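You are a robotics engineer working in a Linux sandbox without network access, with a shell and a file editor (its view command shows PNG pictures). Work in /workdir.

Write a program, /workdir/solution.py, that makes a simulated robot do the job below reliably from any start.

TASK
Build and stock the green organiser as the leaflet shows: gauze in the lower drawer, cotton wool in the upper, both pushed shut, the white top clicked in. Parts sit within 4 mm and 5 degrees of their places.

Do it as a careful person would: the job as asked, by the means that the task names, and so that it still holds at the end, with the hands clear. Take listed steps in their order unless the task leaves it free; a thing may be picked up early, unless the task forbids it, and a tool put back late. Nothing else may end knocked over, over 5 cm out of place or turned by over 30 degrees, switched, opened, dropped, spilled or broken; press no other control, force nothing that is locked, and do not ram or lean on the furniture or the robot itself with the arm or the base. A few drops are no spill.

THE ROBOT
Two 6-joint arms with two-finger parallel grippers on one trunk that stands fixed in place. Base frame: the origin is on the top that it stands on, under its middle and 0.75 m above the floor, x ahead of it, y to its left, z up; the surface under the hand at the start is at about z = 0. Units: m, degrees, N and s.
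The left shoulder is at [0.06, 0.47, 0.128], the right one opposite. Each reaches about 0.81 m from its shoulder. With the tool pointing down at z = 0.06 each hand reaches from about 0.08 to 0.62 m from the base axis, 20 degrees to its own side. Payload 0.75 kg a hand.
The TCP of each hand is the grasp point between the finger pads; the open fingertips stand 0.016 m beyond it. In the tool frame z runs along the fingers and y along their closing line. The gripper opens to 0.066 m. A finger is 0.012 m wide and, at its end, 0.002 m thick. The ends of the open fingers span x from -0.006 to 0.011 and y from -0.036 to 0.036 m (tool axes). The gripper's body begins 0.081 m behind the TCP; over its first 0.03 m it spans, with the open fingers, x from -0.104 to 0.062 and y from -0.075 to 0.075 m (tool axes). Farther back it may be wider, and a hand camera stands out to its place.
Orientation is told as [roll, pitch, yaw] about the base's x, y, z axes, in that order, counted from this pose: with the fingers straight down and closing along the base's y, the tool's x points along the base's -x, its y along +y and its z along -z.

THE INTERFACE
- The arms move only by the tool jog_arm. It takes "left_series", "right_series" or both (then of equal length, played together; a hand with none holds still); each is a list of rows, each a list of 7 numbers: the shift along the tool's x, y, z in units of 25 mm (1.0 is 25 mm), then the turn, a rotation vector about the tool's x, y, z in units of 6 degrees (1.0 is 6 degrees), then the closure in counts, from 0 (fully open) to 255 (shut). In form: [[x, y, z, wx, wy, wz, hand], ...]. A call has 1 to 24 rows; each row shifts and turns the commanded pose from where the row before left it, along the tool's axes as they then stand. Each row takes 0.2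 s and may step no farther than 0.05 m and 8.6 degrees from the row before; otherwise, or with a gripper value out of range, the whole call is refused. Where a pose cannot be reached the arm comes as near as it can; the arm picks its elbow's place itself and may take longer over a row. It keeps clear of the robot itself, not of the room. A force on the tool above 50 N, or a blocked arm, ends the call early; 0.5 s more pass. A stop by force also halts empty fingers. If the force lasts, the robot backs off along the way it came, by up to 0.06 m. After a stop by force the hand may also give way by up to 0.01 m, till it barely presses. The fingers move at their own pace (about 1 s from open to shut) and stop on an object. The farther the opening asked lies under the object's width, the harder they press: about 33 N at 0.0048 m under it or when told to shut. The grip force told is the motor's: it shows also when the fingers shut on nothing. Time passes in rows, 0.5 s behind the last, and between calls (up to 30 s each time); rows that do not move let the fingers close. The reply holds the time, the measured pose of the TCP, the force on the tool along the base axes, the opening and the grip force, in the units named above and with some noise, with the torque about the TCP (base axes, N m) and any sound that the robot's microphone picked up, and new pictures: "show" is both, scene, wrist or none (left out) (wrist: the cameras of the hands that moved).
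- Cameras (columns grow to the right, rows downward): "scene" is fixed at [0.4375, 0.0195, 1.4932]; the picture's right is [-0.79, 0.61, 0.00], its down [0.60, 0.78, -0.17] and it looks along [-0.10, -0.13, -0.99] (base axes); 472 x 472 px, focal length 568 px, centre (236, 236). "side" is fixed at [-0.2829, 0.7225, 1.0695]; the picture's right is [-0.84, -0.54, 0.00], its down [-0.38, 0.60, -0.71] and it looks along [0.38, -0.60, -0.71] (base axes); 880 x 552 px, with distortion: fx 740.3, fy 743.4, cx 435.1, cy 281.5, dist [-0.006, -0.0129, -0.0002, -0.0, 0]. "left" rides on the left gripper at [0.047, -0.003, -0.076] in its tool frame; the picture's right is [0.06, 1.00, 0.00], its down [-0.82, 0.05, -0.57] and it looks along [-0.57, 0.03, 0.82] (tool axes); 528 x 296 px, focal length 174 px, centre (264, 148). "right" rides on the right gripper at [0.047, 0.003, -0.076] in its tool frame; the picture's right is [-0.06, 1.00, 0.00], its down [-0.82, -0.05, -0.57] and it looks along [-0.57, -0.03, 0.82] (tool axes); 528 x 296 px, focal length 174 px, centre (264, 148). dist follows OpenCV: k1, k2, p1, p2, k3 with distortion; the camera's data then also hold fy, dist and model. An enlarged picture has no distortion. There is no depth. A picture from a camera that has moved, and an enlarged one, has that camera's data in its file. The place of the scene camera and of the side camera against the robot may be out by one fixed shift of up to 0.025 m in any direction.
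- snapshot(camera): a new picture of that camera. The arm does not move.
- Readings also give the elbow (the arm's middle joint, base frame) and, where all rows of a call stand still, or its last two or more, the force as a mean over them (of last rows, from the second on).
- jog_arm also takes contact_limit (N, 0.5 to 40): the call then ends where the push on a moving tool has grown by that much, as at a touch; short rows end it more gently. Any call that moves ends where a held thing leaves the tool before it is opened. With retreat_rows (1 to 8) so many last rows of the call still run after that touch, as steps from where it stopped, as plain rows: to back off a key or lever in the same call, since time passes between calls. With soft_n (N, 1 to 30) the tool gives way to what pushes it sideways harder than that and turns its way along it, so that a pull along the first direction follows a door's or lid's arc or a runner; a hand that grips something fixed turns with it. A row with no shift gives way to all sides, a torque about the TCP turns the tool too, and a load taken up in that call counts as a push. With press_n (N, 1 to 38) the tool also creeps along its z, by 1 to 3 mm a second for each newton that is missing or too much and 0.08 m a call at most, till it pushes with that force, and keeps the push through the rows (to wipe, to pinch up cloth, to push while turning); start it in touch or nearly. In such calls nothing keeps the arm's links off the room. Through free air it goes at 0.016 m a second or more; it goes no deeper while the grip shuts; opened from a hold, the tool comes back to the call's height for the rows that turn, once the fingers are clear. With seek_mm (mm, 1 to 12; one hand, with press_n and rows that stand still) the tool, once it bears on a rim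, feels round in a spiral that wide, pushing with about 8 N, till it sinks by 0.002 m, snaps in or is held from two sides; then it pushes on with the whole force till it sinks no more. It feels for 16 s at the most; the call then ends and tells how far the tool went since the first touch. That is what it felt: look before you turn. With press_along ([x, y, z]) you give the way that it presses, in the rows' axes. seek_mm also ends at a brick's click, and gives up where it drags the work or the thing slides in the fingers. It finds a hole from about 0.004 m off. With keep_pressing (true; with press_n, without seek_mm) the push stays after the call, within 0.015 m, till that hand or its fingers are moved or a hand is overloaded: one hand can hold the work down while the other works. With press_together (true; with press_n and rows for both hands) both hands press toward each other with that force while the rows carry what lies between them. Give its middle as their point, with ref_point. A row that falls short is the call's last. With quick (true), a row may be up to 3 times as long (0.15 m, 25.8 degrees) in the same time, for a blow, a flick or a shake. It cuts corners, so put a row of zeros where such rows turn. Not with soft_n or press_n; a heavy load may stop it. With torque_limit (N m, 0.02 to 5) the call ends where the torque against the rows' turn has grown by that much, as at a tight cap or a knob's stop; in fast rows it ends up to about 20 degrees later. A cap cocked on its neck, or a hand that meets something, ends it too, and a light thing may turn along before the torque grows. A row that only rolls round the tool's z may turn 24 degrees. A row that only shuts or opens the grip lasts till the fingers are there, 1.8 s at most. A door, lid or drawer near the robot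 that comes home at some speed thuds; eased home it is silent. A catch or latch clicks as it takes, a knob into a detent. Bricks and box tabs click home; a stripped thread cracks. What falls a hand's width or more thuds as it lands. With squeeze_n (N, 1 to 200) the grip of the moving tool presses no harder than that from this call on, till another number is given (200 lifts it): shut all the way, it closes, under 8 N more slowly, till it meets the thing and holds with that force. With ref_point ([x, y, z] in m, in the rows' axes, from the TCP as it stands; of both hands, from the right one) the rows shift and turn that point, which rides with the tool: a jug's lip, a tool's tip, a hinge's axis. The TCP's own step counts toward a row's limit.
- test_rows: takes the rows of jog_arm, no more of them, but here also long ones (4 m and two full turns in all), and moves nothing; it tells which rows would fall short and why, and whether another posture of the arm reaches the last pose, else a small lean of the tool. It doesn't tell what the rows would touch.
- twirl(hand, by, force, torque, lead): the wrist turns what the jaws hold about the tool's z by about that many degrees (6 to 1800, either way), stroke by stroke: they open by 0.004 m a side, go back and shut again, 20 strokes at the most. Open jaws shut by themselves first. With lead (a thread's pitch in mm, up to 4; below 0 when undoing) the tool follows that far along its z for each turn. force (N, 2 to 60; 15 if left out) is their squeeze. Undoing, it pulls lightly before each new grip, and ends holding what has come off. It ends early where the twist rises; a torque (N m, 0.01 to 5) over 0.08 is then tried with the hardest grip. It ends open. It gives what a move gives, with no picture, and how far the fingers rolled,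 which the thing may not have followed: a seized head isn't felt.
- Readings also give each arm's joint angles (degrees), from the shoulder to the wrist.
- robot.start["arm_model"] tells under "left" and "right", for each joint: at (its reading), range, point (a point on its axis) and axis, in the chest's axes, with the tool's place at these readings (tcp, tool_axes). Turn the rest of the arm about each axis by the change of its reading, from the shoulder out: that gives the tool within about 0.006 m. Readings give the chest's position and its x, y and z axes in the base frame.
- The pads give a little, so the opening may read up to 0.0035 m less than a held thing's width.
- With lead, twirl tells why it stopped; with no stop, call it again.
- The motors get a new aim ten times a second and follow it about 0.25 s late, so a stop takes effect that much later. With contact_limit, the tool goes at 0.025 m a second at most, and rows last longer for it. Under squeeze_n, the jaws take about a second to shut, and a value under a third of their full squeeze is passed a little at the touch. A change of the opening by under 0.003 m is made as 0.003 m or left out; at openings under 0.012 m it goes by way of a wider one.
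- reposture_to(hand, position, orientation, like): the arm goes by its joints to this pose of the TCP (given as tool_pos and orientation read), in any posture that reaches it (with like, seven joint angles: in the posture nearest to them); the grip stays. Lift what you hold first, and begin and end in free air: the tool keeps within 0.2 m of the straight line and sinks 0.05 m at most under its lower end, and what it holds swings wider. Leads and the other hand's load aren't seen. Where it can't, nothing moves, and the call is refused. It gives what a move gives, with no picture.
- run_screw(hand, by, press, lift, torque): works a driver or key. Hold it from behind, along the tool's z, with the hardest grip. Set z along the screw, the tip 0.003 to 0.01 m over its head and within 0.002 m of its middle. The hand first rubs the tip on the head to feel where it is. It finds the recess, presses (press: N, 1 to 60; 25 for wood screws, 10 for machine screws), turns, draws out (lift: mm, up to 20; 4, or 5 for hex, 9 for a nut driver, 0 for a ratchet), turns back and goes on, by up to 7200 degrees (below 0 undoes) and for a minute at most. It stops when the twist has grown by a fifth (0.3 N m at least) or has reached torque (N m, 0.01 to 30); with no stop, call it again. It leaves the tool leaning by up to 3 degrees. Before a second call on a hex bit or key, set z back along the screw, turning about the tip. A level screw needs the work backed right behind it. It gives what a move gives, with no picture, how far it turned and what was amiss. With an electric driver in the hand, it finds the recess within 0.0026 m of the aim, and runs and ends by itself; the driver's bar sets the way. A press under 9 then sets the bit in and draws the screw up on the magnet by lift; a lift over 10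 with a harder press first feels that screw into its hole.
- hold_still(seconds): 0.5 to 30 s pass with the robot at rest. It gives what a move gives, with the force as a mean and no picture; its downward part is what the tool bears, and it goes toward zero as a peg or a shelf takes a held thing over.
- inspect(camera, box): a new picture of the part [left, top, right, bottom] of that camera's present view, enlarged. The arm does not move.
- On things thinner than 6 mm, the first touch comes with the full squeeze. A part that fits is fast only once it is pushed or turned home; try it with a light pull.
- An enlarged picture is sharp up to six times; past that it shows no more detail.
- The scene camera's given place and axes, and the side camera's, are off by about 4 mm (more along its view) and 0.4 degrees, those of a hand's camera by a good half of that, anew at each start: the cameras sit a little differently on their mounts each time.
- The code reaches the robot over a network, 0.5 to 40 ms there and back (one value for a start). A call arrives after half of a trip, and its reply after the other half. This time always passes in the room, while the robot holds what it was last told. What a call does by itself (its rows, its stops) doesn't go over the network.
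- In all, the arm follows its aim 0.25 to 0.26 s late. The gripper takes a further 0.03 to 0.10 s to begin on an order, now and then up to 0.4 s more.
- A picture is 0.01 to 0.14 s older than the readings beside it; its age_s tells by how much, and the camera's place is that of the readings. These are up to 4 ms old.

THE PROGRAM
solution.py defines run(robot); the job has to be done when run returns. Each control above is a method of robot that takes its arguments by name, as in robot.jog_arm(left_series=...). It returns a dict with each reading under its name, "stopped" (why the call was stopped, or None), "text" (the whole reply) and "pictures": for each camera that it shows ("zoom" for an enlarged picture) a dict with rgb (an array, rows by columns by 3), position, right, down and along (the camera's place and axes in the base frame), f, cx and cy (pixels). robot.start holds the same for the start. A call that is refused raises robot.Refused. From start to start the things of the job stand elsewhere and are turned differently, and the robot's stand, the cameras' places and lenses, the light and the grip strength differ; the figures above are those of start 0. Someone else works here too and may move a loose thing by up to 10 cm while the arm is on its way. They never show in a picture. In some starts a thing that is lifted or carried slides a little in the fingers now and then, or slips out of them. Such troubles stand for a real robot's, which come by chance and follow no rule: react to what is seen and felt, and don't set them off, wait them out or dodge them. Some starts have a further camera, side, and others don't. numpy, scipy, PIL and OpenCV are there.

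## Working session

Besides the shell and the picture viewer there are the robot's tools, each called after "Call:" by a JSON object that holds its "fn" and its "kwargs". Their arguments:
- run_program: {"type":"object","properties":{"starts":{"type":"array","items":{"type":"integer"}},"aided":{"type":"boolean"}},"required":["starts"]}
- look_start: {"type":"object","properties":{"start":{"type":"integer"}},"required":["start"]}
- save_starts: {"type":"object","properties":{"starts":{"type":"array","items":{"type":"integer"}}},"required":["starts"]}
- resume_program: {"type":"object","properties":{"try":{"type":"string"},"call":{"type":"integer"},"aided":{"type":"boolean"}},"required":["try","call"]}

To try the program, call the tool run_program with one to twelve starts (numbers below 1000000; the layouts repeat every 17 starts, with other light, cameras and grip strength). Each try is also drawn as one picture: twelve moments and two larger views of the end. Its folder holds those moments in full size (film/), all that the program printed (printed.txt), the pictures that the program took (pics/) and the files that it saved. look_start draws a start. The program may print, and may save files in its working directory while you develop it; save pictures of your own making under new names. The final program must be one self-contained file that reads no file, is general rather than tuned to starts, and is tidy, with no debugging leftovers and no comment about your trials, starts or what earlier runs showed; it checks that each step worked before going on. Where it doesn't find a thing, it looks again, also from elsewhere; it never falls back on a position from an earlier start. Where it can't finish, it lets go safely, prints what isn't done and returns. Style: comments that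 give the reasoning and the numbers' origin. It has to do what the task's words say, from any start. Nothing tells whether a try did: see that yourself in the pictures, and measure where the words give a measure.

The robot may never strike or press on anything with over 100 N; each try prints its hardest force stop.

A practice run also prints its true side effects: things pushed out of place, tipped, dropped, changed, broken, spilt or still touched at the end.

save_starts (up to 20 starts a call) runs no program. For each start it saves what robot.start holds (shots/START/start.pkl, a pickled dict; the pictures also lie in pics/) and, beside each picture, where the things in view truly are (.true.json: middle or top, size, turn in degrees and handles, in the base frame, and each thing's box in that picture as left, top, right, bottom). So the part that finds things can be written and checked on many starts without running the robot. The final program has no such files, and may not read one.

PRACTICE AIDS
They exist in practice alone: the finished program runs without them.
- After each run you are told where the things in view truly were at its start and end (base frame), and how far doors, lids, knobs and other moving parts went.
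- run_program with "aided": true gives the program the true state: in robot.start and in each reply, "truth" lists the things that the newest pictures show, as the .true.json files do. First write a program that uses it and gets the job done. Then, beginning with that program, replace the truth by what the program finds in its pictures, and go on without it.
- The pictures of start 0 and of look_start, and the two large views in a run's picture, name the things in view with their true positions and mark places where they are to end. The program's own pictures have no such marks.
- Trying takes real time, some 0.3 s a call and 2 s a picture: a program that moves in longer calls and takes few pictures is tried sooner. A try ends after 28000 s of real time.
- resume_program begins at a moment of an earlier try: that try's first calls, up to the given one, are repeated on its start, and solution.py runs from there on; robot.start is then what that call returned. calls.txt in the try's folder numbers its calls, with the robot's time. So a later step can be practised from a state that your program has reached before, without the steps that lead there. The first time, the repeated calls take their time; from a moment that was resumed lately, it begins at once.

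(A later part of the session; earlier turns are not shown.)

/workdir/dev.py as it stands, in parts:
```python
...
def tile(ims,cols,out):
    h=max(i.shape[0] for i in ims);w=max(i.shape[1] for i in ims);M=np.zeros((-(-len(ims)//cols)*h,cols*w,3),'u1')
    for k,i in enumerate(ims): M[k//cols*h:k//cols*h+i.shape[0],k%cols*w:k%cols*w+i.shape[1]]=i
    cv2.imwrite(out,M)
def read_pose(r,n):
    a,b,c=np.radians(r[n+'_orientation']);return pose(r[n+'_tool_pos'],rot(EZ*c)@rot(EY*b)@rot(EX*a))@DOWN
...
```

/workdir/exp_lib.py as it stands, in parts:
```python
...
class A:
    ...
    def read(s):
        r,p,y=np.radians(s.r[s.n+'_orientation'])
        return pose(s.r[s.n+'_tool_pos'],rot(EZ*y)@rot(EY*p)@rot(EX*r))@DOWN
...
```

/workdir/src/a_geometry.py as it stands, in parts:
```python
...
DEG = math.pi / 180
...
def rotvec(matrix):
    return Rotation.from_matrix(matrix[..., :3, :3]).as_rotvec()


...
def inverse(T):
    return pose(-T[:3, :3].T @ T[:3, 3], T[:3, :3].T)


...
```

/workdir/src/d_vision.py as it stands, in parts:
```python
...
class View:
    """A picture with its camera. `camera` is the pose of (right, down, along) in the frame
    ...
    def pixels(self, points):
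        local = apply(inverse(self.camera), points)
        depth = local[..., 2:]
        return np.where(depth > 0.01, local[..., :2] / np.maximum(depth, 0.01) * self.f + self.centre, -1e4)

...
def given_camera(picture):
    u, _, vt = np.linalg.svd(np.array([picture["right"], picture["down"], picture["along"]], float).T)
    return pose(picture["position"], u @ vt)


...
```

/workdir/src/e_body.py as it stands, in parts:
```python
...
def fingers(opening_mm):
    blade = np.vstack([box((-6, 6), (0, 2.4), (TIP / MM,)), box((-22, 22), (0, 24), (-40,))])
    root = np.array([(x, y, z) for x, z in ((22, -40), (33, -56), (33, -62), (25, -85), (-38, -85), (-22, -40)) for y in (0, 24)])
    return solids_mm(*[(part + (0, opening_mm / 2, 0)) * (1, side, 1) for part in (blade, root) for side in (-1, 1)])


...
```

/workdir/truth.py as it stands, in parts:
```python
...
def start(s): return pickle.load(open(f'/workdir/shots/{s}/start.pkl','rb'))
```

View /workdir/start0/pics/000_side.png

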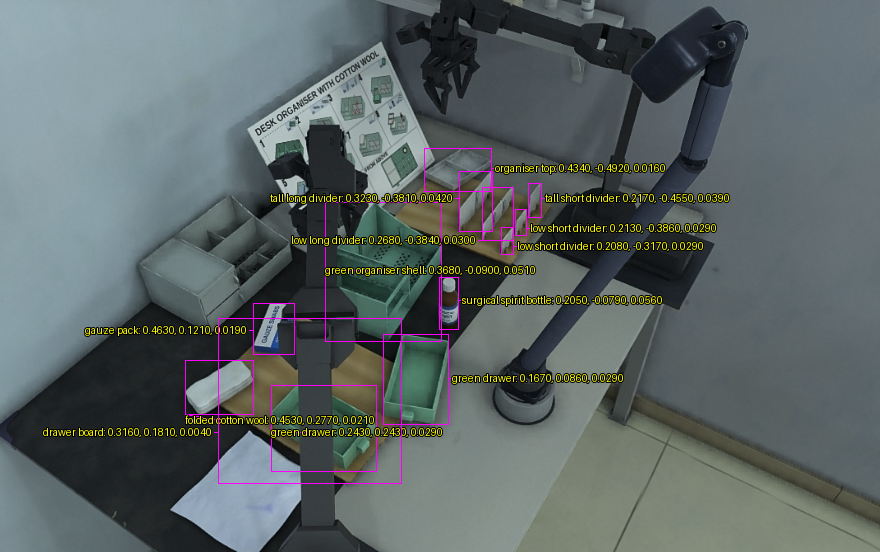

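View /workdir/start0/pics/000_scene.png

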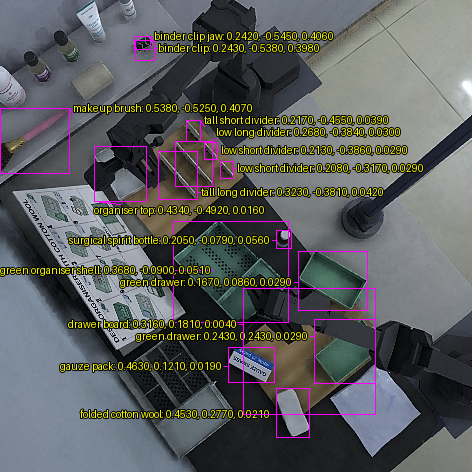

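```bash
cd /workdir && head -60 all_truth.txt; nproc; free -g; cat truth.py; ls runs; ls v | head -100; head -c 1500 dev_truth.py
```

```text
== 0 L [0.3497, 0.0467, 0.2369] R [0.3857, -0.3729, 0.2793] scene [0.4375 0.0195 1.4932] [-0.1003 -0.131  -0.9863] 568.5 (472, 472, 3) side [-0.2829  0.7225  1.0695] [0.06, 0.47, -0.048] [0.06, -0.47, -0.048] [-0.0001, 0.0, 0.128]
    binder clip [0.243, -0.538, 0.398] [0.031, 0.048, 0.017] -9.0 0 [0.389, 0.406]
    binder clip jaw [0.242, -0.545, 0.406] None None None None
    drawer board [0.316, 0.181, 0.004] [0.237, 0.323, 0.009] -90.0 0 [0.0, 0.009]
    folded cotton wool [0.453, 0.277, 0.021] [0.049, 0.108, 0.025] 165.0 0 [0.009, 0.033]
    gauze pack [0.463, 0.121, 0.019] [0.05, 0.108, 0.02] -155.0 0 [0.009, 0.029]
    green drawer [0.167, 0.086, 0.029] [0.085, 0.164, 0.04] -158.0 0 [0.009, 0.049]
    green drawer [0.243, 0.243, 0.029] [0.085, 0.164, 0.04] -90.0 0 [0.009, 0.049]
    green organiser shell [0.368, -0.09, 0.051] [0.245, 0.155, 0.102] -82.0 0 [0.0, 0.102]
    low long divider [0.268, -0.384, 0.03] [0.148, 0.01, 0.044] -86.0 0 [0.008, 0.053]
    low short divider [0.208, -0.317, 0.029] [0.049, 0.003, 0.041] -86.0 0 [0.008, 0.049]
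    low short divider [0.213, -0.386, 0.029] [0.049, 0.003, 0.041] -86.0 0 [0.008, 0.049]
    makeup brush [0.538, -0.525, 0.407] [0.185, 0.034, 0.034] 1.0 0 [0.39, 0.423]
    organiser top [0.434, -0.492, 0.016] [0.086, 0.148, 0.017] -6.0 6 [0.0, 0.032]
    surgical spirit bottle [0.205, -0.079, 0.056] [0.035, 0.035, 0.112] 8.0 0 [0.0, 0.112]
    tall long divider [0.323, -0.381, 0.042] [0.148, 0.01, 0.067] -86.0 1 [0.008, 0.075]
    tall short divider [0.217, -0.455, 0.039] [0.053, 0.003, 0.061] -86.0 0 [0.008, 0.069]
== 1 L [0.3946, 0.4712, 0.2026] R [0.2851, -0.3056, 0.3475] scene [ 0.0561 -0.0888  1.1421] [ 0.1603  0.0069 -0.987 ] 351.1 (472, 472, 3) side [-0.0638  0.5104  0.9405] [0.06, 0.47, -0.048] [0.06, -0.47, -0.048] [-0.0, -0.0001, 0.1281]
    binder clip [0.277, -0.483, 0.396] [0.03, 0.046, 0.016] -9.0 0 [0.388, 0.404]
    binder clip jaw [0.276, -0.49, 0.404] None None None None
    folded cotton wool [0.446, 0.326, 0.017] [0.049, 0.108, 0.025] 2.0 7 [-0.002, 0.037]
    gauze pack [0.514, 0.144, 0.017] [0.05, 0.107, 0.02] -59.0 0 [0.007, 0.027]
    green drawer [0.2, 0.066, 0.025] [0.085, 0.164, 0.04] 13.0 5 [-0.003, 0.052]
    green drawer [0.268, 0.237, 0.027] [0.085, 0.164, 0.04] -91.0 0 [0.007, 0.047]
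    green organiser shell [0.387, -0.067, 0.049] [0.244, 0.154, 0.102] -89.0 0 [-0.001, 0.1]
    low long divider [0.271, -0.334, 0.029] [0.147, 0.01, 0.044] -90.0 0 [0.007, 0.051]
    low short divider [0.215, -0.264, 0.027] [0.049, 0.003, 0.041] -90.0 0 [0.007, 0.048]
    low short divider [0.216, -0.333, 0.027] [0.049, 0.003, 0.041] -90.0 0 [0.007, 0.048]
    muscle gel tube [0.338, -0.565, 0.443] [0.043, 0.028, 0.11] -179.0 0 [0.389, 0.498]
    organiser top [0.434, -0.397, 0.015] [0.086, 0.147, 0.017] -160.0 0 [0.007, 0.024]
    surgical spirit bottle [0.277, -0.481, 0.055] [0.035, 0.035, 0.112] 156.0 0 [-0.001, 0.11]
    tall long divider [0.326, -0.334, 0.04] [0.147, 0.01, 0.067] -90.0 1 [0.007, 0.074]
    tall short divider [0.216, -0.402, 0.037] [0.053, 0.003, 0.061] -90.0 0 [0.007, 0.068]
    white plastic pouch [0.314, 0.447, 0.005] None None None None
== 2 L [0.3952, 0.4705, 0.203] R [0.3127, -0.2785, 0.337] scene [-0.0772 -0.1155  1.1604] [ 0.3282  0.0586 -0.9428] 421.3 (472, 472, 3) side [-0.5601  1.176   1.1455] [0.06, 0.47, -0.048] [0.06, -0.47, -0.048] [0.0001, 0.0001, 0.1281]
    binder clip [0.33, -0.493, 0.395] [0.03, 0.045, 0.016] -7.0 0 [0.387, 0.403]
    clear tape [0.338, 0.371, 0.007] None None None None
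    folded cotton wool [0.43, 0.263, 0.02] [0.049, 0.109, 0.025] 44.0 0 [0.007, 0.032]
    gauze pack [0.522, 0.142, 0.018] [0.05, 0.108, 0.02] 58.0 0 [0.007, 0.028]
    glue stick [0.314, -0.576, 0.434] [0.024, 0.023, 0.093] -177.0 0 [0.388, 0.481]
    green drawer [0.194, -0.029, 0.018] [0.085, 0.165, 0.04] 69.0 0 [-0.002, 0.038]
    green drawer [0.239, 0.235, 0.027] [0.085, 0.165, 0.04] 58.0 0 [0.007, 0.047]
    green organiser shell [0.427, -0.088, 0.049] [0.245, 0.155, 0.102] -81.0 0 [-0.002, 0.1]
    low long divider [0.363, -0.388, 0.028] [0.148, 0.01, 0.045] -75.0 0 [0.006, 0.051]
    low short divider [0.291, -0.334, 0.027] [0.049, 0.003, 0.041] -75.0 0 [0.006, 0.047]
    low short divider [0.309, -0.401, 0.027] [0.049, 0.003, 0.041] -75.0 0 [0.006, 0.047]
    organiser top [0.072, -0.267, 0.006] [0.086, 0.148, 0.017] -15.0 0 [-0.002, 0.015]
    surgical spirit bottle [0.526, -0.538, 0.015] [0.035, 0.035, 0.112] 17.0 90 [-0.005, 0.035]
    tall long divider [0.416, -0.374, 0.04] [0.148, 0.01, 0.067] -75.0 2 [0.006, 0.073]
    tall short divider [0.326, -0.468, 0.037] [0.053, 0.003, 0.061] -75.0 2 [0.006, 0.067]
    white plastic pouch [0.336, 0.438, 0.004] None None None None
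== 3 L [0.3451, 0.0692, 0.2393] R [0.3595, -0.2859, 0.2421] scene [ 0.0818 -0.2544  1.1297] [ 0.1903  0.0839 -0.9781] 473.9 (472, 472, 3) side [-0.1544  0.6219  0.6805] [0.06, 0.47, -0.048] [0.06, -0.47, -0.048] [0.0, -0.0002, 0.128]
    binder clip [0.311, -0.477, 0.396] [0.031, 0.047, 0.016] -8.0 0 [0.388, 0.405]
    binder clip jaw [0.31, -0.483, 0.404] None None None None
    divider board [0.368, -0.351, 0.011] [0.242, 0.319, 0.024] -91.0 0 [-0.001, 0.022]
    drawer board [0.375, 0.241, 0.003] [0.254, 0.33, 0.009] -87.0 0 [-0.001, 0.008]
    folded cotton wool [0.498, 0.308, 0.022] [0.055, 0.12, 0.027] 82.0 0 [0.008, 0.035]
    gauze pack [0.501, 0.169, 0.02] [0.056, 0.119, 0.023] 59.0 0 [0.008, 0.031]
    green drawer [0.206, -0.068, 0.021] [0.095, 0.183, 0.044] 9.0 0 [-0.001, 0.043]
    green drawer [0.261, 0.222, 0.03] [0.095, 0.183, 0.044] 91.0 0 [0.008, 0.052]
2
               total        used        free      shared  buff/cache   available
Mem:               3           0           3           0           0           3
Swap:              0           0           0
import json,glob,pickle
def things(s):
    seen={}
    for f in glob.glob(f'/workdir/shots/{s}/pics/*.true.json'):
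        for t in json.load(open(f))['things']:
            seen[(t['name'],tuple(t['centre']))]=t
    return [t for k,t in sorted(seen.items())]
def start(s): return pickle.load(open(f'/workdir/shots/{s}/start.pkl','rb'))
002_start10
003_start2
004_start1
004_start3
006_start1
007_start1
008_start1
009_start1
009_start18
010_start1
010_start3
011_start1
011_start4
012_start1
012_start3
013_start1
013_start3
a.png
b.png
c.png
leafs.png
sc_a.png
sc_b.png
TRUTH={0: {'room': [[0.99863, -0.05234, 0.0, 0.15776], [0.05234, 0.99863, 0.0, -0.49741], [0.0, 0.0, 1.0, 0.0], [0.0, 0.0, 0.0, 1.0]], 'things': [{'name': 'binder clip', 'centre': [0.243, -0.538, 0.398], 'size': [0.031, 0.048, 0.017], 'yaw': -9.0, 'tilt': 0, 'foot_top_z': [0.389, 0.406]}, {'name': 'binder clip jaw', 'centre': [0.242, -0.545, 0.406], 'size': None, 'yaw': None, 'tilt': None, 'foot_top_z': None}, {'name': 'drawer board', 'centre': [0.316, 0.181, 0.004], 'size': [0.237, 0.323, 0.009], 'yaw': -90.0, 'tilt': 0, 'foot_top_z': [0.0, 0.009]}, {'name': 'folded cotton wool', 'centre': [0.453, 0.277, 0.021], 'size': [0.049, 0.108, 0.025], 'yaw': 165.0, 'tilt': 0, 'foot_top_z': [0.009, 0.033]}, {'name': 'gauze pack', 'centre': [0.463, 0.121, 0.019], 'size': [0.05, 0.108, 0.02], 'yaw': -155.0, 'tilt': 0, 'foot_top_z': [0.009, 0.029]}, {'name': 'green drawer', 'centre': [0.167, 0.086, 0.029], 'size': [0.085, 0.164, 0.04], 'yaw': -158.0, 'tilt': 0, 'foot_top_z': [0.009, 0.049]}, {'name': 'green drawer', 'centre': [0.243, 0.243, 0.029], 'size': [0.085, 0.164, 0.04], 'yaw': -90.0, 'tilt': 0, 'foot_top_z': [0.009, 0.049]}, {'name': 'green organiser shell', 'centre': [0.368, -0.09, 0.051], 'size': [0.245, 0.155, 0.102], 'yaw': -82.0, 'tilt': 0, 'foot_top_z': [0.0, 0.102]}, {'name': 'low long divider', 'centre': [0.268, -0.384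, 0.03], 'size': [0.148, 0.01, 0.044], 'yaw': -86.0, 'tilt': 0, 'foot_top_z': [0.008, 0.053]}, {'name': 'low short divider', 'centre': [0.208, -0.317, 0.029
```

```bash
cd /workdir && cat > an14.py <<'EOF'
exec(open('dev.py').read());import truth
ims=[]
for s in (0,1,3,18,20,5):
    st=truth.start(s)
    for n in('left','right'):
        p=st['pictures'][n];M=inverse(read_pose(st,n))@given_camera(p)
        print(s,n,M[:3,3]*1e3,rotvec(M)/DEG,round(p['f'],1),p['cx'],p['cy'],st[n+'_gripper_width'])
        v=View(p,M);S=2
        im=(255*(np.clip(v.rgb[:,:,::-1],0,255)/255)**.6).astype('u1');im=cv2.resize(im,None,fx=S,fy=S,interpolation=cv2.INTER_CUBIC)
        for q in v.pixels(fingers(66).wire): cv2.circle(im,tuple(np.round(((q+.5)*S-.5)*8).astype(int)),7,(0,0,255),-1,cv2.LINE_AA,3)
        if s in(1,3,18): ims.append(im[200:,200:860])
tile(ims,2,'v/a.png')
EOF
python3 an14.py
```

```text
0 left [ 47.15  -2.47 -75.64] [-28.07 -26.48  83.58] 174.4 264.0 148.0 0.0659
0 right [ 46.56   3.85 -75.99] [-26.97 -28.49  90.13] 174.4 264.0 148.0 0.0659
1 left [ 47.1   -2.3  -75.87] [-28.16 -26.46  83.57] 174.4 264.0 148.0 0.0659
1 right [ 46.61   4.46 -75.85] [-26.88 -28.59  90.21] 174.4 264.0 148.0 0.0659
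3 left [ 47.17  -2.37 -75.75] [-28.2  -26.29  83.54] 174.4 264.0 148.0 0.066
3 right [ 46.68   3.82 -75.35] [-27.   -28.39  90.14] 174.4 264.0 148.0 0.066
18 left [ 47.03  -2.1  -75.93] [-27.93 -26.42  83.67] 174.4 264.0 148.0 0.066
18 right [ 46.3    4.21 -75.87] [-26.72 -28.49  90.16] 174.4 264.0 148.0 0.066
20 left [ 47.27  -2.24 -75.45] [-28.02 -26.41  83.61] 174.4 264.0 148.0 0.0659
20 right [ 46.32   4.53 -75.65] [-26.8  -28.5   90.18] 174.4 264.0 148.0 0.0659
5 left [ 47.58  -1.99 -75.74] [-28.08 -26.53  83.57] 174.4 264.0 148.0 0.066
5 right [ 46.41   4.47 -75.69] [-26.84 -28.65  90.14] 174.4 264.0 148.0 0.066
```

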